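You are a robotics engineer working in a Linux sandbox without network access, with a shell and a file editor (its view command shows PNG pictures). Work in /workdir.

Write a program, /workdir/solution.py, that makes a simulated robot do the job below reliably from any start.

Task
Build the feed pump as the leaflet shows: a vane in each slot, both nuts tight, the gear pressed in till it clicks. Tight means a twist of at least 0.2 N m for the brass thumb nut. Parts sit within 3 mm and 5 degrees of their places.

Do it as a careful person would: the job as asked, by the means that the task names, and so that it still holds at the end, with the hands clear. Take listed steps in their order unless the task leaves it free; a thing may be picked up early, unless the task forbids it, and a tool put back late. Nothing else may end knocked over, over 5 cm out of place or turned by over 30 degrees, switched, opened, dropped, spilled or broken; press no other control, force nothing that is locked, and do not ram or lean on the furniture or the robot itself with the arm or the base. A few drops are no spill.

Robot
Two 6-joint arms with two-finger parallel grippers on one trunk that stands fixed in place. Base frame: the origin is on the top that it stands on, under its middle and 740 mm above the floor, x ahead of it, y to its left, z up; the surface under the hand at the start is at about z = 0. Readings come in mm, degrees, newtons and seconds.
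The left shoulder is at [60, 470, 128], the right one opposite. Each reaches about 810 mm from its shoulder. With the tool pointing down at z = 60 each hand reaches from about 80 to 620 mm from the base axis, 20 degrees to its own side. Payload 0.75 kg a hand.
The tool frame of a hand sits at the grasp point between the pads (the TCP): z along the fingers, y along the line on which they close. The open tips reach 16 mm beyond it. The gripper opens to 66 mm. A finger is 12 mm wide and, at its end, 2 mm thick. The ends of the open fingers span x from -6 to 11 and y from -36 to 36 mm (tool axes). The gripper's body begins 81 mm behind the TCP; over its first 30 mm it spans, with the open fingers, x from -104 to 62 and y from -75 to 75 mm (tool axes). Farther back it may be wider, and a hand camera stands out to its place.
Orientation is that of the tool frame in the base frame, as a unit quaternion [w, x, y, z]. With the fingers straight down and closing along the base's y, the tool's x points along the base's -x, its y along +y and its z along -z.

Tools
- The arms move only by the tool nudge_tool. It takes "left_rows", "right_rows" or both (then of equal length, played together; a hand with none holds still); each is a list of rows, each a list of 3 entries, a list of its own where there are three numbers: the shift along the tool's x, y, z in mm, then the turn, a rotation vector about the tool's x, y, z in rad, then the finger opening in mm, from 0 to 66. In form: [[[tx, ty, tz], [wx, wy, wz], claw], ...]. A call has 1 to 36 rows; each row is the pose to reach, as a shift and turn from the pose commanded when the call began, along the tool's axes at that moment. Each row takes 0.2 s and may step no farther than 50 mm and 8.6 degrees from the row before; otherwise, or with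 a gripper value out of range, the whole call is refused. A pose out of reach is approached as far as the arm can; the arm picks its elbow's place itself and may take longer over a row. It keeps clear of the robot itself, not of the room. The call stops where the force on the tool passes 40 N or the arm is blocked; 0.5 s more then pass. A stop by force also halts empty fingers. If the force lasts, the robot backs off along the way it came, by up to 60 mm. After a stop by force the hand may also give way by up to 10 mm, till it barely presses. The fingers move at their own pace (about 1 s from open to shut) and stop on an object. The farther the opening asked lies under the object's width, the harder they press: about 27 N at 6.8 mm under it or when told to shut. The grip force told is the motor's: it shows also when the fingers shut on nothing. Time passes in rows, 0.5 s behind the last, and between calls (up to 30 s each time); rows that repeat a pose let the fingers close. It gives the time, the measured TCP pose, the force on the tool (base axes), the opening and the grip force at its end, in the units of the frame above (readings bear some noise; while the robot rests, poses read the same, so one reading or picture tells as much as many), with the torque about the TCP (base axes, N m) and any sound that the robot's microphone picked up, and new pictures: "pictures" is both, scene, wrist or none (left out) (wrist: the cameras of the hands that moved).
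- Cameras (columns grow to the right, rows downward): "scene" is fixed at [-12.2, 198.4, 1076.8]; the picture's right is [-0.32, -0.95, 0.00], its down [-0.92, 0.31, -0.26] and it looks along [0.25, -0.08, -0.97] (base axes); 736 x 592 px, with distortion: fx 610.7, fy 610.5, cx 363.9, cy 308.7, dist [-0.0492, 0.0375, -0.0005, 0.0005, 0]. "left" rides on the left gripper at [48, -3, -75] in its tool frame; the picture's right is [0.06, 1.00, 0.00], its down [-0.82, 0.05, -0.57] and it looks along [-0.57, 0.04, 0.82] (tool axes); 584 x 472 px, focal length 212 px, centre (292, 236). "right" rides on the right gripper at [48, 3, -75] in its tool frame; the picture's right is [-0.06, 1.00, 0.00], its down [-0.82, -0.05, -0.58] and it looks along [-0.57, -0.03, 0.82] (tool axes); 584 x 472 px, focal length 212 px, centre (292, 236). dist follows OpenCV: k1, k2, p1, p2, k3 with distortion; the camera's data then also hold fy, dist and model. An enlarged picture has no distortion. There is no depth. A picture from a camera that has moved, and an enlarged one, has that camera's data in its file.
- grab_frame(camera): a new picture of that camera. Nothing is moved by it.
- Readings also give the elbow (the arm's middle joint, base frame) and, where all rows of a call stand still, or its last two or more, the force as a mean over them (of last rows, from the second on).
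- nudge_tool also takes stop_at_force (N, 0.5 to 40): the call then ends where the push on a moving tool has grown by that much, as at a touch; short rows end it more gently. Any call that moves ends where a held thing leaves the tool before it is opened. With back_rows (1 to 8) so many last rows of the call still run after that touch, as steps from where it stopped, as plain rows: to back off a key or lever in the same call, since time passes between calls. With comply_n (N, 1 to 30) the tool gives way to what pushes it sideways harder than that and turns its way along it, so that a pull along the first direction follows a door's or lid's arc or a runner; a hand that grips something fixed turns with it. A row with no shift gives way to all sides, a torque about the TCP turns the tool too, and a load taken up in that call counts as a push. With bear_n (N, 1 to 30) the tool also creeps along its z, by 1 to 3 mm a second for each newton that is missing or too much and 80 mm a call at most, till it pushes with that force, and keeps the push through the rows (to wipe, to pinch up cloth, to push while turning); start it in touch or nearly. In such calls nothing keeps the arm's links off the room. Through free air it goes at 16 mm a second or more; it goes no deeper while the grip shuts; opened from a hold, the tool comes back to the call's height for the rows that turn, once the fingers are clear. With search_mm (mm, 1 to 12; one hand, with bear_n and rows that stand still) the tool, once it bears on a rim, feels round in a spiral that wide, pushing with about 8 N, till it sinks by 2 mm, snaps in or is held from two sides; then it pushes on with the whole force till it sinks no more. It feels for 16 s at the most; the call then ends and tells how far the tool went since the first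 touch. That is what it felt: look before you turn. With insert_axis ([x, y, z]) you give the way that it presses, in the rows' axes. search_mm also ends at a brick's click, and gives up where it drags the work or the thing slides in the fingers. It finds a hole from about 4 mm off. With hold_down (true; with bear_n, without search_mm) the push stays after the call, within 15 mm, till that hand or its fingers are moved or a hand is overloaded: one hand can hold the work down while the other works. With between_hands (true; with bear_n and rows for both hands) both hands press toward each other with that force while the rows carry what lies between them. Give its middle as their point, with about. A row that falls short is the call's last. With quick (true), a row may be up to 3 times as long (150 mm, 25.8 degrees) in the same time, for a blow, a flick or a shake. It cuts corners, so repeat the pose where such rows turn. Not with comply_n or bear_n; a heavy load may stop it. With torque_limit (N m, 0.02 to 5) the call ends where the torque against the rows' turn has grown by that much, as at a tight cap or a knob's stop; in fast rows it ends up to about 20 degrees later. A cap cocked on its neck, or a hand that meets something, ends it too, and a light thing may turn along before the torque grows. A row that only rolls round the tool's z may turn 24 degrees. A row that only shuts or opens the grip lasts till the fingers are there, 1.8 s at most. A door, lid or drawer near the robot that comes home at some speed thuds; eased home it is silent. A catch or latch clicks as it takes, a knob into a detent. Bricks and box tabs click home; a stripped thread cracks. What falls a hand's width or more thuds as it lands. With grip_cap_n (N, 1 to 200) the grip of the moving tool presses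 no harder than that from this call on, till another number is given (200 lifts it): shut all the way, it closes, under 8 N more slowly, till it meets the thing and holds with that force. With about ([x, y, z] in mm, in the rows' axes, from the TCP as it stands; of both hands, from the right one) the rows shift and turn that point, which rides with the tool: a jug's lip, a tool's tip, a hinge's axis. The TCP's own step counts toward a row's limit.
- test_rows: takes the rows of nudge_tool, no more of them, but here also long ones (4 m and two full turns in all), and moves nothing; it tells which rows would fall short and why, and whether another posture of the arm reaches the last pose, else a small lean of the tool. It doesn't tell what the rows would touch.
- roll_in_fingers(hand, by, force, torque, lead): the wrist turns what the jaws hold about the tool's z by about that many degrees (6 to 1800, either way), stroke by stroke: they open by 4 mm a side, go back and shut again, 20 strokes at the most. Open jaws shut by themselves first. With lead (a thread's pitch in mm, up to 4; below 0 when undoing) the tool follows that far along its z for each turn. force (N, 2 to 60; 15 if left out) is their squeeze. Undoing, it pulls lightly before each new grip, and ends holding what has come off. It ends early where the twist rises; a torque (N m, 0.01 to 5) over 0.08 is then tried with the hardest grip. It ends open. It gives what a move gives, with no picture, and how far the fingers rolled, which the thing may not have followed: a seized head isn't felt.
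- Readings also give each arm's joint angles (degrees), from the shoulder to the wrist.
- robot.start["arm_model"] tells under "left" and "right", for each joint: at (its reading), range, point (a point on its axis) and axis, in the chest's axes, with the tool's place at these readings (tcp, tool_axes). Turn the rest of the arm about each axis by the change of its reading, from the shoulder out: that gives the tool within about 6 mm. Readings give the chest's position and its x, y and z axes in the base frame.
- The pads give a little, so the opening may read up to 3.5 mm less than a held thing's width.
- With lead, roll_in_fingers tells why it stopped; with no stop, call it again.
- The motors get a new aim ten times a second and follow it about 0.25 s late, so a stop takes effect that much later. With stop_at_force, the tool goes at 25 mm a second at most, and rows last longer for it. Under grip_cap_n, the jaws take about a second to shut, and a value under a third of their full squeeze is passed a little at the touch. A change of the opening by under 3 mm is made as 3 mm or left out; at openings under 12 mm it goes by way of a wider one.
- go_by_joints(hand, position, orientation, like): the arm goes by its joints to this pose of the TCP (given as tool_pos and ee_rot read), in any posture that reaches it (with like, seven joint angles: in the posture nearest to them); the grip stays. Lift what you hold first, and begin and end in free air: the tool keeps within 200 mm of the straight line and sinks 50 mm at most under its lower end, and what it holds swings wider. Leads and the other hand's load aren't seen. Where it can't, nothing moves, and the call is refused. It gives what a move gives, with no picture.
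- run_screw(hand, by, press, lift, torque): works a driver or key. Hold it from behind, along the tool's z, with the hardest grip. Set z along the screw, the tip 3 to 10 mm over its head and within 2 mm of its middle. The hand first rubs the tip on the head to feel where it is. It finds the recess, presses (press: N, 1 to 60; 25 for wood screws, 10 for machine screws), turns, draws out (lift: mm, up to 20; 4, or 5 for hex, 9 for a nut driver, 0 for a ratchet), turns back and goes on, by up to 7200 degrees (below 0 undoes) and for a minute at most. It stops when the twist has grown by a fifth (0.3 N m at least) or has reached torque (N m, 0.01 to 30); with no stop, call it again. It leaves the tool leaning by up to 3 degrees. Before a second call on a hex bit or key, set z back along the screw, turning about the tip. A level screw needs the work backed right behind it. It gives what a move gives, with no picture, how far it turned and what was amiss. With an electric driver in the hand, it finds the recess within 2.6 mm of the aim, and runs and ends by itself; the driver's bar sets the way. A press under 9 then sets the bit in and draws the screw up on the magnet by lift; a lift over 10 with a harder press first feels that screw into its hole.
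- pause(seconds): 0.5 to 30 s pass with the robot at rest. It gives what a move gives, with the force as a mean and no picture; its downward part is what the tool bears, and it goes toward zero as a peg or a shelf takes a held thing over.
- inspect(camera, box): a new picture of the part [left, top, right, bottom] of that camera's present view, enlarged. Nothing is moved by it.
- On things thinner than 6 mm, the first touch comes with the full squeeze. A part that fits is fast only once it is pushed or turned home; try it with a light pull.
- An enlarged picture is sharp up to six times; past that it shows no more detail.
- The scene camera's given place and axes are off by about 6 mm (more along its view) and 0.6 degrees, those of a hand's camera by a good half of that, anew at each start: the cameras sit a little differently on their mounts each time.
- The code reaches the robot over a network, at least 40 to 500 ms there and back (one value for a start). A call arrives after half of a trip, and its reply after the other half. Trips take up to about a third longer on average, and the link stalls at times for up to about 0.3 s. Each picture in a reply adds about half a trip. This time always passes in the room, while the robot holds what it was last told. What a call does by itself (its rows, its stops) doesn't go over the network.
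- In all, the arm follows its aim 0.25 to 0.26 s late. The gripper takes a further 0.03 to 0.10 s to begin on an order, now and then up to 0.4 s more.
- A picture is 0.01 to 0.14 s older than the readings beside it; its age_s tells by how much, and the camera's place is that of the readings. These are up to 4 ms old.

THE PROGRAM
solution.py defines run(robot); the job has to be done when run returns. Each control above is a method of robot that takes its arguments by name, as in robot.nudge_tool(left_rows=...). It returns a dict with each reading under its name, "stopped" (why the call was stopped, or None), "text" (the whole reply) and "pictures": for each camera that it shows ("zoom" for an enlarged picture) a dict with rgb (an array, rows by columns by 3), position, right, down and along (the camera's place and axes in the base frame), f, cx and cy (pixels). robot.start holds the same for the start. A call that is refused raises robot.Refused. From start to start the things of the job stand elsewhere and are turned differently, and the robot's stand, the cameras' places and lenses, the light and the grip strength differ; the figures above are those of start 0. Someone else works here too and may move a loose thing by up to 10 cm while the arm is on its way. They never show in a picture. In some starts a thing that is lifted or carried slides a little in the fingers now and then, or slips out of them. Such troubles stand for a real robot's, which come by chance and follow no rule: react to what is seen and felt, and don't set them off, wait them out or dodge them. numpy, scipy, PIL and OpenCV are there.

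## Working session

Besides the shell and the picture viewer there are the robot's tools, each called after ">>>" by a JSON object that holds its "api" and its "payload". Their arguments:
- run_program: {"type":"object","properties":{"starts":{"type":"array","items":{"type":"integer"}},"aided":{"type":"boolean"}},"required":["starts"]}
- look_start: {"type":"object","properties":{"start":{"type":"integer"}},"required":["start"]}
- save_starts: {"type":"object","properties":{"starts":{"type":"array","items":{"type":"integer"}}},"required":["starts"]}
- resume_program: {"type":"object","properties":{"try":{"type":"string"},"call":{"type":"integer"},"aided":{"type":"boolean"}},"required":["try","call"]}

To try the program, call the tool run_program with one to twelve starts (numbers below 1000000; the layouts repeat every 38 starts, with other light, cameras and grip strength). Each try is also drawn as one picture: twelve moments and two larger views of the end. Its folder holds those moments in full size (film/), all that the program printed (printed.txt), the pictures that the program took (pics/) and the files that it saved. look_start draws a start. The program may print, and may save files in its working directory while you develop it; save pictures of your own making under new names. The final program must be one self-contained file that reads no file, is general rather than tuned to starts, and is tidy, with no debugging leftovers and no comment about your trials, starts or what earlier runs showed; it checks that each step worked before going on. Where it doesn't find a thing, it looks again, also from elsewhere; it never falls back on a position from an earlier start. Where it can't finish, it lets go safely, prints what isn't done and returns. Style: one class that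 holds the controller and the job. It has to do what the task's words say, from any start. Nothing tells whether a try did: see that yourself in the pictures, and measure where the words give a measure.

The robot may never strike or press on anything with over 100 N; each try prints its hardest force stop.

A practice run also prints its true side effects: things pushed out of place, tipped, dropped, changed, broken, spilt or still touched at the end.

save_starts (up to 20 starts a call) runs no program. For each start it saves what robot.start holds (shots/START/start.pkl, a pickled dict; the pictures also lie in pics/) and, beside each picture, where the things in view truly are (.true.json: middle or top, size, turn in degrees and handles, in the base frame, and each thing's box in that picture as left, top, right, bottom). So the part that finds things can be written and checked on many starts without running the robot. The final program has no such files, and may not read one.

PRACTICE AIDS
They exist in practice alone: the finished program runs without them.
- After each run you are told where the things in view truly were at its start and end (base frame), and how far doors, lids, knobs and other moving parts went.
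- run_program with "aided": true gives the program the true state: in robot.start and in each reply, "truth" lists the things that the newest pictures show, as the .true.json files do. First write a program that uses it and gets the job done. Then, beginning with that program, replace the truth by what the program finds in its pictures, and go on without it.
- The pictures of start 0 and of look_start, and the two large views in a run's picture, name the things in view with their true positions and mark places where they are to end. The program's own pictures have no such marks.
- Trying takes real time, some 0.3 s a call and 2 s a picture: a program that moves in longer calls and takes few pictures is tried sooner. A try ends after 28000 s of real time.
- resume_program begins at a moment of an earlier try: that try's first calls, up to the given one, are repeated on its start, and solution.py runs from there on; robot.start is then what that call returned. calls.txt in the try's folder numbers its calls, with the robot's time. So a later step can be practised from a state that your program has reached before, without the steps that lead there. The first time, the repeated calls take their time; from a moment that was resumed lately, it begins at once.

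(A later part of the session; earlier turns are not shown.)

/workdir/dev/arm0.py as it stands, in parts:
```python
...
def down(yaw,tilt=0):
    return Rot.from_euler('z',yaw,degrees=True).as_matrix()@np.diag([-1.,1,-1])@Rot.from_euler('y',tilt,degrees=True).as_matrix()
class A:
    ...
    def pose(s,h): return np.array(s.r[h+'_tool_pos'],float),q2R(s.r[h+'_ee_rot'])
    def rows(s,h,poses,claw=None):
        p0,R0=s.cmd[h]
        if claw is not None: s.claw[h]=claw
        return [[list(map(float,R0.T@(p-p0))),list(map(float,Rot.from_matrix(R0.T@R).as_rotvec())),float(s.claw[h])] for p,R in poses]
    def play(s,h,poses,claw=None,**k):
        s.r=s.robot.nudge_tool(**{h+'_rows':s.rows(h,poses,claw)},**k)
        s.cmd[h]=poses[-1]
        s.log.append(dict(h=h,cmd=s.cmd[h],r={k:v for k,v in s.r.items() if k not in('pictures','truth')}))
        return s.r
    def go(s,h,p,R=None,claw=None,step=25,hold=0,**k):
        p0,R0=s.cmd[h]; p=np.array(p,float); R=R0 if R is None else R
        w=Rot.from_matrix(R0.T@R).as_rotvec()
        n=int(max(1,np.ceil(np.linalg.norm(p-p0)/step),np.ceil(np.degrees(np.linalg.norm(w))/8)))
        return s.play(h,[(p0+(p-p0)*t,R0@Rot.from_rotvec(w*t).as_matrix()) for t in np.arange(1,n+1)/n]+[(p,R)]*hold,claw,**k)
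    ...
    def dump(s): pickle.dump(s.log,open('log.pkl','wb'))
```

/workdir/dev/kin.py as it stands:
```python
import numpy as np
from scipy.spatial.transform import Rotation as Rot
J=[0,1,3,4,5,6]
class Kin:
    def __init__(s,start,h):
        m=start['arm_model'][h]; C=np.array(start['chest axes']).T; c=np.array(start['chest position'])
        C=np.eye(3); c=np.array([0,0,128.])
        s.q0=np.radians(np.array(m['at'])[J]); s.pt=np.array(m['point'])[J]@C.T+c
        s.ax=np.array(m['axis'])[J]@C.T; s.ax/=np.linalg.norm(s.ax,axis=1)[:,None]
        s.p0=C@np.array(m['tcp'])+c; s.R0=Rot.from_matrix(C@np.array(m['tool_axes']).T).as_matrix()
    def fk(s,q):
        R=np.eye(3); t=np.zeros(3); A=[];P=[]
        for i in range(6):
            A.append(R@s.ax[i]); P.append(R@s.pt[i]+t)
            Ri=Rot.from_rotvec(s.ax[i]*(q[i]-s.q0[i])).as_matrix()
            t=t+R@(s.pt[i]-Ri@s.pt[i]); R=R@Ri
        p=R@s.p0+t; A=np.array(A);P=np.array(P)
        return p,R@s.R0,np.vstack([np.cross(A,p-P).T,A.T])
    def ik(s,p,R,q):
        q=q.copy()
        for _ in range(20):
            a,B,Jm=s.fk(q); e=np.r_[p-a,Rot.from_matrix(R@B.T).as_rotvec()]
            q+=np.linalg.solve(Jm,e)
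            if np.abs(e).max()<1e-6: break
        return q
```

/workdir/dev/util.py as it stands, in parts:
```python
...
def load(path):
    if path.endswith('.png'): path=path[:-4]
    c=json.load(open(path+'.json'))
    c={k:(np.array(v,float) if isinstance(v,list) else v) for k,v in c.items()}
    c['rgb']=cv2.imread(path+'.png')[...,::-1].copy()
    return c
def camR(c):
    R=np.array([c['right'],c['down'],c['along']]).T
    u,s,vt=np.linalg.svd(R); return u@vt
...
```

```bash
cd /workdir; cat > dev/calfit.py <<'E'
import sys,glob,time,pickle; sys.path.insert(0,'/workdir/dev')
from util import *; from mod0 import *; from kin import *; from arm0 import q2R
from scipy.optimize import least_squares
np.set_printoptions(suppress=True,linewidth=200,precision=2)
C=pickle.load(open('/tmp/cams.pkl','rb'))
MO=np.array([[1.75,-.23,-.54,-.06,.04,.03],[5.74,2.15,-10.38,.26,.01,.08],[5.17,-3.19,-6.66,-.34,-.04,-.25],[1.97,1.67,-1.54,-.18,-.1,.37],[6.7,-.98,-8.84,-.27,-.24,-.17],[6.79,.67,-5.5,.55,.12,-.27],[2.8,2.8,-2.79,-.18,.18,-.27],[5.22,.81,-4.48,.2,.04,.11]])-[4.1,0,-5.4,0,0,0]
for i in range(4):
  for hi,h in enumerate(('left','right')):
    S=[c for c in C if c['i']==i and c['h']==h]; k=Kin(S[0]['start'],h); mo=MO[2*i+hi]; rows=[]
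    for c in S:
        q=np.radians(np.array(c['r'][h+'_joint angles'])[J]); p,R,Jm=k.fk(q)
        # true tool from the true camera
        Rread=q2R(c['r'][h+'_ee_rot']); Rm=rot(np.radians(mo[3:]))@Rread.T@c['Rc']; Rt=c['Rt']@Rm.T; pt=c['pt']-Rt@(np.array([47.7,2.7*(2*hi-1),-74.2])+mo[:3])
        e=np.r_[pt-c['r'][h+'_tool_pos'],Rot.from_matrix(Rt@Rread.T).as_rotvec()]
        rows.append((q,e,np.linalg.solve(Jm,e),Jm,c['n']))
    Q=np.degrees([r[0] for r in rows]); E=np.array([r[1] for r in rows])*[1,1,1,57.3,57.3,57.3]; DQ=np.degrees([r[2] for r in rows])
    print(i,h,'median dq',np.median(DQ,0),'mad',1.48*np.median(np.abs(DQ-np.median(DQ,0)),0),'median e',np.median(E,0),1.48*np.median(np.abs(E-np.median(E,0)),0))
    if i==0 and hi==0:
        for a,b,c_ in zip(Q,E,DQ): print(a.round(0),b.round(1),c_)
E
python3 dev/calfit.py
```

```text
0 left median dq [-1.42  1.87 -2.22 -0.16  4.36 -3.89] mad [0.38 0.78 0.88 0.31 0.28 0.48] median e [ 4.71 10.86 -0.73  3.26  2.75 -2.38] [2.66 5.09 1.93 0.78 1.14 0.27]
[ 26. -15. 127.   0.  69.  86.] [ 1.9  7.6  0.9  1.8  3.7 -2.3] [-1.67  2.4  -2.37 -0.06  4.11 -3.97]
[ 39. -15. 123.   0.  73.  28.] [ 3.1  8.   0.7  2.8  3.3 -2.2] [-1.64  2.39 -2.3  -0.21  4.29 -3.73]
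[ 42.  -7. 117.   4.  84.  14.] [ 3.9  8.9  3.2  2.3  3.6 -2.3] [-1.81  2.14 -2.19 -0.37  4.48 -3.88]
[66. 26. 71. -0. 83. 91.] [ 8.2 14.5 -1.5  3.8  1.5 -2.4] [-1.53  0.98 -1.3  -0.15  4.4  -3.98]
[ 63.   1.  97.  -0.  82. 125.] [ 6.5 14.7 -0.7  3.8  1.7 -2.4] [-1.85  0.83 -0.86 -0.26  4.16 -4.22]
[ 65.  31.  66. -12.  93. 130.] [ 7.5 14.7  1.8  4.   2.  -1.6] [-1.4   0.92 -1.42 -0.49  4.3  -3.95]
[65. 38. 45. -0. 97. 94.] [ 7.3 13.7 -1.2  3.8  1.5 -2.5] [-1.24  1.54 -2.51 -0.28  4.97 -3.84]
[ 47.  15.  92. -15.  75.  92.] [ 5.3 12.5 -0.   3.3  3.1 -1.6] [-1.68  1.58 -2.25  0.25  4.27 -4.51]
[ 53.   6.  95.  -0.  80. -30.] [ 4.4 11.  -0.8  3.2  2.8 -2.4] [-1.62  1.6  -1.87  0.2   4.47 -4.06]
[ 26.   4. 108.  14.  78.  56.] [ 1.9  6.2  2.5  1.2  3.3 -2.9] [-0.99  2.23 -2.93 -0.45  4.92 -2.73]
[ 69.  27.  62.  14.  85. 113.] [ 7.7 14.7 -5.1  3.5  0.6 -3.1] [-1.3   0.76 -0.62 -0.37  4.23 -3.57]
[56. 27. 73. 13. 86. 61.] [ 6.5 12.2 -0.   2.9  2.1 -3. ] [-1.39  1.7  -2.5  -0.36  5.26 -3.28]
[ 23.  -8. 120.  13.  60. -54.] [-0.4  3.9 -1.4  1.2  3.3 -2.9] [-1.11  2.15 -2.36  0.37  4.47 -3.31]
[ 18. -11. 124.   2.  53.  -6.] [ 2.7  2.9 -1.9  2.2  4.2 -2.4] [-0.67  3.13 -3.58 -0.08  5.19 -3.01]
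[ 46.  24.  69.   0.  86. -60.] [ 3.1  8.5 -0.8  3.2  3.  -2.4] [-0.96  2.54 -3.89 -0.07  5.78 -3.32]
[ 31.  -2. 104. -10.  68.  43.] [ 3.9  7.3 -2.6  2.7  3.5 -1.9] [-1.3   2.45 -2.84  0.41  4.19 -4.11]
[ 51. -17. 127.  -0.  71.  91.] [ 3.5 10.7 -0.5  4.4  2.  -1.9] [-1.16  2.05 -1.68 -1.33  4.32 -2.64]
[ 52. -11. 122.  -0.  70.  14.] [ 5.1 11.1 -0.2  3.4  2.7 -2.2] [-2.27  1.78 -1.73  0.1   4.27 -4.53]
[ 78.  14.  88.  -0.  79. -13.] [ 8.  16.8 -3.1  3.3  0.6 -2.6] [-1.5  -0.45  1.26 -0.14  2.53 -4.02]
[ 51. -21. 125.  -5.  62.  20.] [ 5.6 10.6 -3.4  3.7  2.5 -2. ] [-2.72  1.96 -1.66  1.03  3.78 -5.49]
[ 39.  21.  73.  -2. 101.  -9.] [ 4.2  6.3  2.9  2.4  3.8 -2.1] [-0.94  3.02 -4.45 -0.3   5.82 -3.31]
[72. 35. 56. -0. 90. 99.] [ 9.5 14.7 -2.2  4.2  1.2 -2.5] [-1.43  1.09 -1.46 -0.16  4.69 -3.91]
0 right median dq [-0.52 -0.68  1.14  2.34 -1.59 -1.68] mad [0.45 0.52 0.72 0.77 0.72 0.64] median e [-3.38  1.88 -0.42  2.02  1.58  1.12] [1.56 1.89 2.61 0.51 0.74 0.5 ]
1 left median dq [-0.24  0.1  -0.24  0.35  0.18  3.44] mad [0.52 0.28 0.42 0.39 0.44 0.57] median e [ 0.53 -0.89  0.79 -0.24  0.33  3.66] [1.23 2.46 1.04 0.76 0.4  0.16]
1 right median dq [-2.08 -0.39 -0.03  3.92  1.25 -2.26] mad [0.42 0.78 1.11 0.52 0.64 0.65] median e [ 0.92 -6.09  2.55  0.88  3.84 -0.4 ] [1.43 1.99 0.87 0.81 0.25 0.64]
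2 left median dq [ 1.86 -0.93  0.93 -2.   -2.58  3.97] mad [0.24 0.58 0.94 0.46 0.94 0.38] median e [-1.7  -7.43 -0.38 -0.76 -2.88  1.67] [3.57 1.03 2.44 0.95 0.52 0.3 ]
2 right median dq [-0.67 -0.17 -0.63  1.07  0.85 -3.02] mad [0.22 0.66 1.24 0.57 1.2  0.29] median e [ 0.88 -1.29  3.24  0.26  1.12  2.32] [1.08 2.46 1.5  0.3  0.43 0.17]
3 left median dq [-0.59 -2.    2.01  4.08 -3.09  0.08] mad [0.47 0.48 1.23 0.3  1.04 0.66] median e [-6.51 -5.78  3.32 -4.71  1.35  1.49] [3.72 2.88 2.58 0.35 1.46 0.62]
3 right median dq [ 1.7  -0.31  0.61 -2.35 -2.94  1.43] mad [0.2  0.57 0.83 0.37 0.58 0.21] median e [-2.75  9.49 -0.8   1.38 -3.18  0.73] [2.74 2.86 1.77 0.6  0.56 0.65]
```

```bash
cd /workdir; cat >> dev/calfit.py <<'E'
E
python3 - <<'E'
s=open('/workdir/dev/calfit.py').read()
s=s[:s.index("    print(i,h,'median dq'")]+'''
    ALL.append((i,h,k,rows))
def design(k,q,Jm,parts):
    p,R,_=k.fk(q); cols=[]; 
    if 'j' in parts: cols+=list(Jm.T)
    if 'b' in parts: cols+=[np.r_[e,0,0,0] for e in np.eye(3)*57.3]
    if 'r' in parts: cols+=[np.r_[np.cross(e,p-k.pt[0]),e] for e in np.eye(3)[:2]]
    if 't' in parts: cols+=[np.r_[R@e*57.3,0,0,0] for e in np.eye(3)]+[np.r_[0,0,0,R@e] for e in np.eye(3)[:2]]
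    if 's' in parts: cols+=[Jm[:,j]*Jm[2,j]/400 for j in(1,2)]+[Jm[:,j]*Jm[2,j]/50 for j in(3,4)]
    if 'l' in parts: cols+=[np.r_[np.cross(Jm[3:,1],Jm[:3,j]-Jm[:3,j+1])*.2,0,0,0] for j in(1,)]+[np.r_[np.cross(Jm[3:,1],Jm[:3,2]-Jm[:3,4])*.2,0,0,0]]
    return np.array(cols).T/57.3
W=np.array([1,1,1,57.3*3,57.3*3,57.3*3])
for parts in ['j','jb','jbr','jbs','jbt','jbl','jbrts','jbrtsl']:
    out=[]
    for i,h,k,rows in ALL:
        A=np.vstack([design(k,r[0],r[3],parts)*W[:,None] for r in rows]); b=np.concatenate([r[1]*W for r in rows])
        f=least_squares(lambda x:np.r_[A@x-b,x*.1],np.zeros(A.shape[1]),loss='cauchy',f_scale=1.)
        res=(A@f.x-b).reshape(-1,6)/[1,1,1,3,3,3]; out.append(1.48*np.median(np.abs(res),0))
        if parts in('jb','jbrtsl'): print('   ',i,h[0],f.x.round(1))
    print(parts,np.mean(out,0))
'''
s=s.replace("for i in range(4):","ALL=[]\nfor i in range(4):",1)
open('/workdir/dev/calfit.py','w').write(s)
E
python3 dev/calfit.py
```

```text
j [1.56 2.39 1.77 0.41 0.4  0.17]
    0 l [ 0.2  0.3  0.2 -0.   3.7 -2.1 14.7  1.3  2.7]
    0 r [-1.  -0.5 -0.6  2.3 -0.1 -2.2 -4.9  0.4 -8. ]
    1 l [-0.2 -0.2 -0.5  0.4  0.7  3.5  0.8 -0.9 -3.4]
    1 r [-1.  -0.3 -0.8  3.9  2.1 -1.2  7.1 -4.3 -3.4]
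    2 l [  0.6   0.6  -1.3  -2.   -1.7   2.7 -11.8   0.8  -2.8]
    2 r [-0.2 -0.2 -0.8  1.2  1.3 -2.6  4.  -1.1 -2.4]
    3 l [-1.  -0.6 -1.   4.  -1.4 -0.2 -7.4  5.1 -5.8]
    3 r [  0.5   0.8  -1.   -2.2  -2.5   0.3 -10.5  -0.6   0.3]
jb [1.03 1.2  0.94 0.34 0.38 0.18]
jbr [0.99 1.21 0.81 0.3  0.36 0.16]
jbs [0.99 1.17 0.88 0.29 0.36 0.18]
jbt [0.72 0.68 0.91 0.28 0.31 0.15]
jbl [1.1  0.99 0.97 0.35 0.39 0.17]
jbrts [0.75 0.67 0.64 0.24 0.27 0.13]
    0 l [ 0.2  1.1  0.1  0.3  3.3 -2.2 15.9  2.   5.1  0.1 -0.5 -1.5 -0.5  0.5  0.2 -0.   0.5 -0.6 -0.1  0.1 -0.   1. ]
    0 r [-0.8  0.1  1.5  2.7 -0.6 -2.  -3.6 -3.6 -3.9 -0.2 -0.3 -1.2 -0.8 -2.8 -0.2 -0.3  0.2  2.3  0.2 -0.2  1.  -2.5]
    1 l [ 0.  -2.2  0.5  0.3  0.7  3.7  1.8 -1.  -3.3  0.8  0.8 -1.3  0.1 -0.3  0.2 -0.2 -0.6  0.7 -0.  -0.  -0.  -0.1]
    1 r [-0.9  0.1 -0.5  3.5  1.5 -1.   4.7 -5.5  1.9 -0.3  0.5 -1.2 -0.4  1.5 -0.3 -0.2  0.5 -0.2 -0.   0.  -1.2  0.3]
    2 l [ 0.7  1.7 -1.  -1.6 -2.1  2.7 -9.7 -0.   0.3  0.3 -0.2 -1.  -0.1  0.5  0.1 -0.2  0.9  0.3 -0.  -0.1  0.2  3. ]
    2 r [ 0.1  1.1 -4.3  0.8  1.1 -2.3  4.2 -1.6 -3.4 -1.1  1.  -0.6  0.4 -4.  -0.2 -0.3  1.5 -3.9 -0.1  0.7 -1.9  6.1]
    3 l [ -1.1   1.1  -1.8   3.6  -2.1  -0.2 -11.9   4.5  -3.9  -0.2   0.2  -2.    0.2  -1.4   0.2   0.1   0.9  -0.7   0.    0.2  -0.7   1.9]
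    3 r [  0.7   0.4  -1.   -2.2  -2.6   0.4 -10.5  -1.1  -3.6  -0.2   0.2  -1.4  -0.3  -4.   -0.3  -0.2   0.1  -0.6   0.1   0.2  -1.3  -0.8]
jbrtsl [0.7  0.63 0.75 0.22 0.23 0.13]
```

```bash
cd /workdir; cat > solution.py <<'E'
import sys; sys.path.insert(0,'/workdir/dev')
from arm0 import *
from kin import *
np.set_printoptions(suppress=True,linewidth=200,precision=2)
def run(robot):
    a=A(robot); h='left'; k=Kin(robot.start,h); rng=np.random.default_rng(0)
    a.go('right',[300,-300,250])
    c0=np.array([300,100,125.]); R=down(-90); a.go(h,c0,R,hold=3)
    q=k.ik(*a.pose(h),np.radians(np.array(a.r[h+'_joint angles'])[J]))
    bias=np.radians([0,.55,-.15,0,.2,.1])
    a.play(h,[k.fk(q-bias)[:2]]*3)
    out=open('out.txt','w'); data=[]
    for j,amps in [(0,[.1,.15,.2,.25,.3,.4,.6]),(2,[.3,.45,.6,.75,.9,1.2]),(3,[.1,.2,.3,.45,.7]),(4,[.15,.3,.45,.6,.9]),(1,[.6,.9,1.2,1.5])]:
        for A_ in amps:
            res=[];oth=[]
            for s in(1,1,-1,-1):
                p0=a.pose(h)[0]; d=np.zeros(6); d[j]=np.radians(A_*s)
                a.play(h,[k.fk(q-bias+d)[:2]]*5+[k.fk(q-bias)[:2]])
                dp=a.pose(h)[0]-p0; v=k.fk(q)[2][:3,j]; dq=v@dp/(v@v)
                res.append(np.degrees(dq)); oth.append(np.linalg.norm(dp-v*dq)); q[j]+=dq
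                if A_==amps[-1] or A_==amps[-3]: data.append((j,A_*s,robot.inspect(camera=h,box=[172,30,412,274])['pictures']['zoom']))
            print(j,A_,'deg',np.array(res),'oth',np.array(oth).round(1),file=out)
        q=k.ik(*a.pose(h),q); a.play(h,[k.fk(q-bias)[:2]]*2)
    out.close(); pickle.dump(data,open('data.pkl','wb'))
E
```

```text
(no output)
```

>>> {"api": "run_program", "payload": {"starts": [1,39]}}

```text
start 1: the program ran to its end; ended at 213 s after 156 calls; force stops 0; side effects: none; picture: runs/011_start1/film.png
truly, at the start (base frame, mm): feed pump block middle [300.0, 100.0, 41.0], turned -90.0 degrees; bronze wear plate middle [393.0, 257.0, 15.0], turned -91.0 degrees; pump liner middle [248.0, 299.0, 10.0], turned -87.0 degrees; pump rotor middle [437.0, 132.0, 20.0], turned 56.0 degrees; pump vane middle [434.0, -129.0, 10.0], turned -114.0 degrees; pump vane middle [163.0, -78.0, 10.0], turned -10.0 degrees; pump vane middle [215.0, 9.0, 10.0], turned 50.0 degrees; pump vane middle [48.0, 54.0, 10.0], turned -28.0 degrees; pump cover middle [139.0, 159.0, 5.0], turned 141.0 degrees; brass thumb nut middle [408.0, 3.0, 8.0], turned -41.0 degrees; brass thumb nut middle [233.0, -48.0, 8.0], turned -77.0 degrees; drive gear middle [381.0, 64.0, 21.0], turned -170.0 degrees; shaft rack middle [370.0, -100.0, 13.0], turned -90.0 degrees; vane rack middle [290.0, -100.0, 6.0], turned -90.0 degrees; plate rest middle [393.0, 257.0, 6.0], turned -91.0 degrees; leaflet middle [597.0, 129.0, 133.0], turned -86.0 degrees
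truly, at the end (base frame, mm): feed pump block middle [300.0, 100.0, 41.0], turned -90.0 degrees; bronze wear plate middle [393.0, 257.0, 15.0], turned -91.0 degrees; pump liner middle [248.0, 299.0, 10.0], turned -87.0 degrees; pump rotor middle [437.0, 132.0, 20.0], turned 56.0 degrees; pump vane middle [434.0, -129.0, 10.0], turned -114.0 degrees; pump vane middle [163.0, -78.0, 10.0], turned -10.0 degrees; pump vane middle [215.0, 9.0, 10.0], turned 50.0 degrees; pump vane middle [48.0, 54.0, 10.0], turned -28.0 degrees; pump cover middle [139.0, 159.0, 5.0], turned 141.0 degrees; brass thumb nut middle [408.0, 3.0, 8.0], turned -41.0 degrees; brass thumb nut middle [233.0, -48.0, 8.0], turned -77.0 degrees; drive gear middle [381.0, 64.0, 21.0], turned -170.0 degrees; plate rest middle [393.0, 257.0, 6.0], turned -91.0 degrees; vane rack middle [290.0, -100.0, 6.0], turned -90.0 degrees; shaft rack middle [370.0, -100.0, 13.0], turned -90.0 degrees; leaflet middle [597.0, 129.0, 133.0], turned -86.0 degrees

start 39: the program ran to its end; ended at 235 s after 156 calls; force stops 0; side effects: none; picture: runs/011_start39/film.png
truly, at the start (base frame, mm): feed pump block middle [300.0, 100.0, 41.0], turned -90.0 degrees; bronze wear plate middle [393.0, 257.0, 15.0], turned -91.0 degrees; pump liner middle [248.0, 299.0, 10.0], turned -87.0 degrees; pump rotor middle [437.0, 132.0, 20.0], turned 56.0 degrees; pump vane middle [434.0, -129.0, 10.0], turned -114.0 degrees; pump vane middle [163.0, -78.0, 10.0], turned -10.0 degrees; pump vane middle [215.0, 9.0, 10.0], turned 50.0 degrees; pump vane middle [48.0, 54.0, 10.0], turned -28.0 degrees; pump cover middle [139.0, 159.0, 5.0], turned 141.0 degrees; brass thumb nut middle [408.0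, 3.0, 8.0], turned -41.0 degrees; brass thumb nut middle [233.0, -48.0, 8.0], turned -77.0 degrees; drive gear middle [381.0, 64.0, 21.0], turned -170.0 degrees; shaft rack middle [370.0, -100.0, 13.0], turned -90.0 degrees; plate rest middle [393.0, 257.0, 6.0], turned -91.0 degrees; vane rack middle [290.0, -100.0, 6.0], turned -90.0 degrees; leaflet middle [597.0, 129.0, 133.0], turned -86.0 degrees
truly, at the end (base frame, mm): feed pump block middle [300.0, 100.0, 41.0], turned -90.0 degrees; bronze wear plate middle [393.0, 257.0, 15.0], turned -91.0 degrees; pump liner middle [248.0, 299.0, 10.0], turned -87.0 degrees; pump rotor middle [437.0, 132.0, 20.0], turned 56.0 degrees; pump vane middle [434.0, -129.0, 10.0], turned -114.0 degrees; pump vane middle [163.0, -78.0, 10.0], turned -10.0 degrees; pump vane middle [215.0, 9.0, 10.0], turned 50.0 degrees; pump vane middle [48.0, 54.0, 10.0], turned -28.0 degrees; pump cover middle [139.0, 159.0, 5.0], turned 141.0 degrees; brass thumb nut middle [408.0, 3.0, 8.0], turned -41.0 degrees; brass thumb nut middle [233.0, -48.0, 8.0], turned -77.0 degrees; drive gear middle [381.0, 64.0, 21.0], turned -170.0 degrees; plate rest middle [393.0, 257.0, 6.0], turned -91.0 degrees; shaft rack middle [370.0, -100.0, 13.0], turned -90.0 degrees; vane rack middle [290.0, -100.0, 6.0], turned -90.0 degrees; leaflet middle [597.0, 129.0, 133.0], turned -86.0 degrees
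```

```bash
cd /workdir; paste $(ls -d runs/*|tail -2|sed 's/$/\/out.txt/') | expand -t 64
cat > /tmp/m.py <<'E'
import sys,glob,time,pickle; sys.path.insert(0,'/workdir/dev')
from util import *; from mod0 import *
np.set_printoptions(suppress=True,linewidth=200,precision=2)
for f in sorted(glob.glob('/workdir/runs/011*/data.pkl')):
    D=pickle.load(open(f,'rb')); m=M['feed pump block']; last=None; rng=np.random.default_rng(0); X=[]
    for j,A,c in D:
        Rc=camR(c); best=None
        for x in ([np.r_[rng.normal(size=3)*7,rng.normal(size=3)*.04] for _ in range(150)] if last is None else [last]):
            R=(rot(x[3:])@Rc).T; r=fit(c,m,R@Rz(-90),R@(np.array([300,100,0])-c['position']-x[:3]),(20,12,6,3) if last is None else (8,5,3,3)); r['q']=r['score']-r['rms']
            if best is None or r['q']>best['q']: best=r
        r=best; Rt=Rz(-90)@r['R'].T; pt=np.array([300,100,0])-Rt@r['t']; last=np.r_[pt-c['position'],Rot.from_matrix(Rt@Rc.T).as_rotvec()]
        tip=np.array([0,-12,105.]); X.append(np.r_[j,A,(pt+Rt@tip)-(c['position']+Rc@tip),np.degrees(last[3:]),r['score']])
    X=np.array(X); X[:,2:8]-=X[:,2:8].mean(0); print(X[:,2:8].std(0)); 
    if 'start1/' in f: print(X[1::2])
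E
python3 /tmp/m.py
```

```text
0 0.1 deg [ 0.01  0.   -0.   -0.  ] oth [0.3 0.2 0.2 0.2]       0 0.1 deg [ 0.03  0.01  0.   -0.01] oth [0.2 0.3 0.1 0.2]
0 0.15 deg [ 0.01  0.   -0.09 -0.07] oth [0.1 0.  0.3 0.2]      0 0.15 deg [ 0.    0.   -0.01 -0.01] oth [0.  0.1 0.2 0.1]
0 0.2 deg [-0.01  0.    0.01 -0.01] oth [0.2 0.1 0.1 0.1]       0 0.2 deg [ 0.    0.01 -0.05 -0.08] oth [0.  0.1 0.  0.2]
0 0.25 deg [ 0.09  0.22 -0.02 -0.09] oth [0.1 0.5 0.1 0.3]      0 0.25 deg [ 0.01  0.03 -0.1  -0.14] oth [0.1 0.2 0.1 0.3]
0 0.3 deg [ 0.16  0.2  -0.06 -0.05] oth [1.  0.3 0.2 0. ]       0 0.3 deg [ 0.16  0.07 -0.08 -0.18] oth [0.3 0.  0.4 0.6]
0 0.4 deg [ 0.24  0.35 -0.18 -0.17] oth [0.2 0.2 0.3 0.2]       0 0.4 deg [-0.    0.15 -0.11 -0.16] oth [0.3 0.1 0.4 0.7]
0 0.6 deg [ 0.3   0.23 -0.08 -0.23] oth [0.3 0.2 0.5 0.4]       0 0.6 deg [ 0.07  0.07 -0.25 -0.25] oth [0.1 0.1 0.  0.4]
2 0.3 deg [ 0.15  0.08 -0.05  0.  ] oth [0.2 0.1 0.1 0.3]       2 0.3 deg [-0.03  0.02 -0.09 -0.17] oth [0.4 0.  0.6 0.4]
2 0.45 deg [ 0.18  0.14 -0.03 -0.03] oth [0.4 0.2 0.3 0.5]      2 0.45 deg [ 0.04 -0.09 -0.41 -0.25] oth [0.3 0.7 0.2 0.2]
2 0.6 deg [ 0.23  0.21 -0.26 -0.19] oth [0.3 0.5 0.3 0.4]       2 0.6 deg [ 0.03  0.02 -0.3  -0.17] oth [0.3 0.4 0.2 0.5]
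2 0.75 deg [ 0.62  0.68 -0.34 -0.42] oth [0.6 0.3 0.3 0.3]      2 0.75 deg [ 0.07 -0.02 -0.42 -0.55] oth [1.1 0.4 1.  0.4]
2 0.9 deg [ 0.6   0.43 -0.41 -0.45] oth [0.3 0.6 0.3 0.5]       2 0.9 deg [ 0.21  0.19 -0.6  -0.52] oth [0.3 0.2 0.8 0.3]
2 1.2 deg [ 0.45  0.53 -0.28 -0.26] oth [0.3 0.6 0.2 0.6]       2 1.2 deg [ 0.04  0.05 -0.49 -0.85] oth [0.2 1.  1.  0.1]
3 0.1 deg [-0.03 -0.03 -0.   -0.04] oth [0.2 0.1 0.1 0.4]       3 0.1 deg [ 0.02  0.02 -0.11 -0.  ] oth [0.5 0.2 0.  0.1]
3 0.2 deg [0.01 0.09 0.   0.02] oth [0.3 0.4 0.  0.1]           3 0.2 deg [0.04 0.08 0.   0.02] oth [0.1 0.1 0.  0.1]
3 0.3 deg [ 0.2   0.02 -0.01 -0.03] oth [0.2 0.2 0.3 0.2]       3 0.3 deg [ 0.23  0.25 -0.01 -0.02] oth [0.4 0.1 0.3 0.1]
3 0.45 deg [ 0.19  0.16 -0.25 -0.3 ] oth [0.3 0.2 0.  0.3]      3 0.45 deg [ 0.16  0.13 -0.17 -0.15] oth [0.3 0.1 0.1 0.1]
3 0.7 deg [ 0.28  0.12 -0.21 -0.15] oth [0.  0.3 0.  0.1]       3 0.7 deg [ 0.33  0.28 -0.21 -0.17] oth [0.1 0.3 0.1 0.1]
4 0.15 deg [ 0.06  0.06 -0.01 -0.02] oth [0.1 0.2 0.1 0.1]      4 0.15 deg [-0.   -0.03 -0.06 -0.08] oth [0.1 0.1 0.6 0.2]
4 0.3 deg [0.23 0.31 0.   0.02] oth [0.1 0.3 0.1 0.1]           4 0.3 deg [ 0.02 -0.02 -0.07 -0.04] oth [0.1 0.1 0.2 0.3]
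4 0.45 deg [ 0.18  0.15 -0.09 -0.08] oth [0.2 0.2 0.1 0.3]      4 0.45 deg [ 0.01 -0.09 -0.14 -0.58] oth [0.5 0.4 0.2 0. ]
4 0.6 deg [ 0.17  0.06 -0.39 -0.5 ] oth [0.  0.1 0.6 0.4]       4 0.6 deg [ 0.11 -0.18 -0.4  -0.52] oth [0.4 0.3 0.1 0.1]
4 0.9 deg [ 0.14  0.51 -0.09 -0.48] oth [0.2 0.5 0.3 0.7]       4 0.9 deg [ 0.18  0.39 -0.41 -0.51] oth [0.2 0.2 0.5 0.2]
1 0.6 deg [-0.   -0.03 -0.04 -0.03] oth [0.2 0.3 0.4 0.6]       1 0.6 deg [ 0.04 -0.01 -0.04 -0.02] oth [0.2 0.4 0.4 0.7]
1 0.9 deg [ 0.07  0.03 -0.01 -0.01] oth [0.2 0.  0.5 0.3]       1 0.9 deg [-0.04 -0.01 -0.08 -0.04] oth [1.2 0.6 1.2 0.2]
1 1.2 deg [ 0.05  0.19  0.06 -0.03] oth [0.5 0.1 0.9 0.4]       1 1.2 deg [ 0.05  0.02 -0.04 -0.24] oth [0.4 1.1 1.1 0.9]
1 1.5 deg [ 0.56  0.83 -0.09 -0.12] oth [0.8 0.4 0.8 0.5]       1 1.5 deg [ 0.4   0.51 -0.34 -0.1 ] oth [1.  1.2 0.3 0.2]
[0.16 0.21 0.2  0.03 0.05 0.03]
[[ 0.    0.3  -0.39 -0.42 -0.16  0.01 -0.09 -0.    0.92]
 [ 0.   -0.3  -0.24 -0.22 -0.27 -0.02 -0.09 -0.01  0.9 ]
 [ 0.    0.6   0.2  -0.31 -0.14  0.01 -0.08 -0.04  0.92]
 [ 0.   -0.6  -0.08 -0.15 -0.1   0.   -0.1  -0.03  0.91]
 [ 2.    0.75 -0.05 -0.06 -0.09 -0.03  0.05  0.03  0.92]
 [ 2.   -0.75  0.15 -0.03 -0.22  0.03 -0.03 -0.03  0.91]
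 [ 2.    1.2  -0.12  0.13  0.45  0.01  0.06 -0.08  0.91]
 [ 2.   -1.2  -0.06 -0.11 -0.07 -0.05 -0.05 -0.01  0.92]
 [ 3.    0.3  -0.01  0.27 -0.12 -0.    0.01 -0.03  0.9 ]
 [ 3.   -0.3  -0.13  0.24 -0.14 -0.02 -0.02 -0.05  0.9 ]
 [ 3.    0.7   0.1  -0.06  0.06 -0.02  0.01 -0.02  0.91]
 [ 3.   -0.7   0.08 -0.   -0.19  0.01 -0.02  0.01  0.9 ]
 [ 4.    0.45  0.1  -0.06  0.22  0.    0.05  0.01  0.85]
 [ 4.   -0.45  0.09  0.13  0.19  0.01  0.05  0.02  0.93]
 [ 4.    0.9   0.19  0.2   0.19  0.03  0.05 -0.01  0.93]
 [ 4.   -0.9  -0.06 -0.15 -0.23 -0.01  0.01  0.05  0.91]
 [ 1.    0.9   0.13  0.13 -0.11  0.    0.03  0.03  0.92]
 [ 1.   -0.9   0.25 -0.04  0.14 -0.    0.04  0.03  0.92]
 [ 1.    1.5  -0.14  0.21  0.2  -0.03  0.06  0.03  0.93]
 [ 1.   -1.5   0.13  0.34  0.47  0.1   0.03  0.03  0.92]]
[0.17 0.29 1.26 0.18 0.12 0.11]
```

```bash
cd /workdir; ls; ls dev runs; wc -l dev/*.py; cat dev/util.py dev/arm0.py dev/kin.py
```

```text
dev
mos.py
pics
runs
shots
show_layouts.py
solution.py
start0
dev:
__pycache__
arm0.py
calfit.py
fit0.py
kin.py
mod0.py
util.py

runs:
002_start1
004_start1
005_start1
006_start17
007_start1
008_start1
008_start39
009_start1
010_start1
010_start11
010_start30
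010_start37
011_start1
011_start39
   29 dev/arm0.py
   37 dev/calfit.py
  100 dev/fit0.py
   25 dev/kin.py
   21 dev/mod0.py
   25 dev/util.py
  237 total
import json,numpy as np,cv2
from scipy.spatial.transform import Rotation as Rot
def load(path):
    if path.endswith('.png'): path=path[:-4]
    c=json.load(open(path+'.json'))
    c={k:(np.array(v,float) if isinstance(v,list) else v) for k,v in c.items()}
    c['rgb']=cv2.imread(path+'.png')[...,::-1].copy()
    return c
def camR(c):
    R=np.array([c['right'],c['down'],c['along']]).T
    u,s,vt=np.linalg.svd(R); return u@vt
def proj(c,P):
    q=(np.asarray(P,float)-c['position'])@camR(c)
    x=q[...,0]/q[...,2]; y=q[...,1]/q[...,2]
    if 'dist' in c:
        k1,k2,p1,p2,k3=c['dist']; r=x*x+y*y; g=1+k1*r+k2*r*r+k3*r**3
        x,y=x*g+2*p1*x*y+p2*(r+2*x*x),y*g+p1*(r+2*y*y)+2*p2*x*y
    return np.stack([c['f']*x+c['cx'],c.get('fy',c['f'])*y+c['cy']],-1)
def rect(c,centre,yaw,z,half=(70,45),res=0.125):
    xs=np.arange(-half[0],half[0],res); ys=np.arange(half[1],-half[1],-res)
    X,Y=np.meshgrid(xs,ys); a=np.radians(yaw)
    P=np.stack([centre[0]+X*np.cos(a)-Y*np.sin(a),centre[1]+X*np.sin(a)+Y*np.cos(a),np.full_like(X,z)],-1)
    uv=proj(c,P).astype(np.float32)
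    return cv2.remap(c['rgb'],uv[...,0],uv[...,1],cv2.INTER_CUBIC)
def save(p,rgb): cv2.imwrite(p,np.ascontiguousarray(rgb[...,::-1]))
import numpy as np, pickle
from scipy.spatial.transform import Rotation as Rot
def q2R(q): return Rot.from_quat([q[1],q[2],q[3],q[0]]).as_matrix()
def down(yaw,tilt=0):
    return Rot.from_euler('z',yaw,degrees=True).as_matrix()@np.diag([-1.,1,-1])@Rot.from_euler('y',tilt,degrees=True).as_matrix()
class A:
    def __init__(s,robot):
        s.robot=robot; s.r=robot.start; s.cmd={}; s.claw={}; s.log=[]
        for h in ('left','right'):
            s.cmd[h]=s.pose(h); s.claw[h]=66.
    def pose(s,h): return np.array(s.r[h+'_tool_pos'],float),q2R(s.r[h+'_ee_rot'])
    def rows(s,h,poses,claw=None):
        p0,R0=s.cmd[h]
        if claw is not None: s.claw[h]=claw
        return [[list(map(float,R0.T@(p-p0))),list(map(float,Rot.from_matrix(R0.T@R).as_rotvec())),float(s.claw[h])] for p,R in poses]
    def play(s,h,poses,claw=None,**k):
        s.r=s.robot.nudge_tool(**{h+'_rows':s.rows(h,poses,claw)},**k)
        s.cmd[h]=poses[-1]
        s.log.append(dict(h=h,cmd=s.cmd[h],r={k:v for k,v in s.r.items() if k not in('pictures','truth')}))
        return s.r
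    def go(s,h,p,R=None,claw=None,step=25,hold=0,**k):
        p0,R0=s.cmd[h]; p=np.array(p,float); R=R0 if R is None else R
        w=Rot.from_matrix(R0.T@R).as_rotvec()
        n=int(max(1,np.ceil(np.linalg.norm(p-p0)/step),np.ceil(np.degrees(np.linalg.norm(w))/8)))
        return s.play(h,[(p0+(p-p0)*t,R0@Rot.from_rotvec(w*t).as_matrix()) for t in np.arange(1,n+1)/n]+[(p,R)]*hold,claw,**k)
    def err(s,h,tag=''):
        p,R=s.pose(h); pc,Rc=s.cmd[h]
        print(tag,'t',s.r['t'],'cmd',pc.round(1),'err',(p-pc).round(1),np.degrees(Rot.from_matrix(R@Rc.T).as_rotvec()).round(2),'F',s.r[h+'_ft_force'],s.r['stopped'] or '')
    def dump(s): pickle.dump(s.log,open('log.pkl','wb'))
import numpy as np
from scipy.spatial.transform import Rotation as Rot
J=[0,1,3,4,5,6]
class Kin:
    def __init__(s,start,h):
        m=start['arm_model'][h]; C=np.array(start['chest axes']).T; c=np.array(start['chest position'])
        C=np.eye(3); c=np.array([0,0,128.])
        s.q0=np.radians(np.array(m['at'])[J]); s.pt=np.array(m['point'])[J]@C.T+c
        s.ax=np.array(m['axis'])[J]@C.T; s.ax/=np.linalg.norm(s.ax,axis=1)[:,None]
        s.p0=C@np.array(m['tcp'])+c; s.R0=Rot.from_matrix(C@np.array(m['tool_axes']).T).as_matrix()
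    def fk(s,q):
        R=np.eye(3); t=np.zeros(3); A=[];P=[]
        for i in range(6):
            A.append(R@s.ax[i]); P.append(R@s.pt[i]+t)
            Ri=Rot.from_rotvec(s.ax[i]*(q[i]-s.q0[i])).as_matrix()
            t=t+R@(s.pt[i]-Ri@s.pt[i]); R=R@Ri
        p=R@s.p0+t; A=np.array(A);P=np.array(P)
        return p,R@s.R0,np.vstack([np.cross(A,p-P).T,A.T])
    def ik(s,p,R,q):
        q=q.copy()
        for _ in range(20):
            a,B,Jm=s.fk(q); e=np.r_[p-a,Rot.from_matrix(R@B.T).as_rotvec()]
            q+=np.linalg.solve(Jm,e)
            if np.abs(e).max()<1e-6: break
        return q
```

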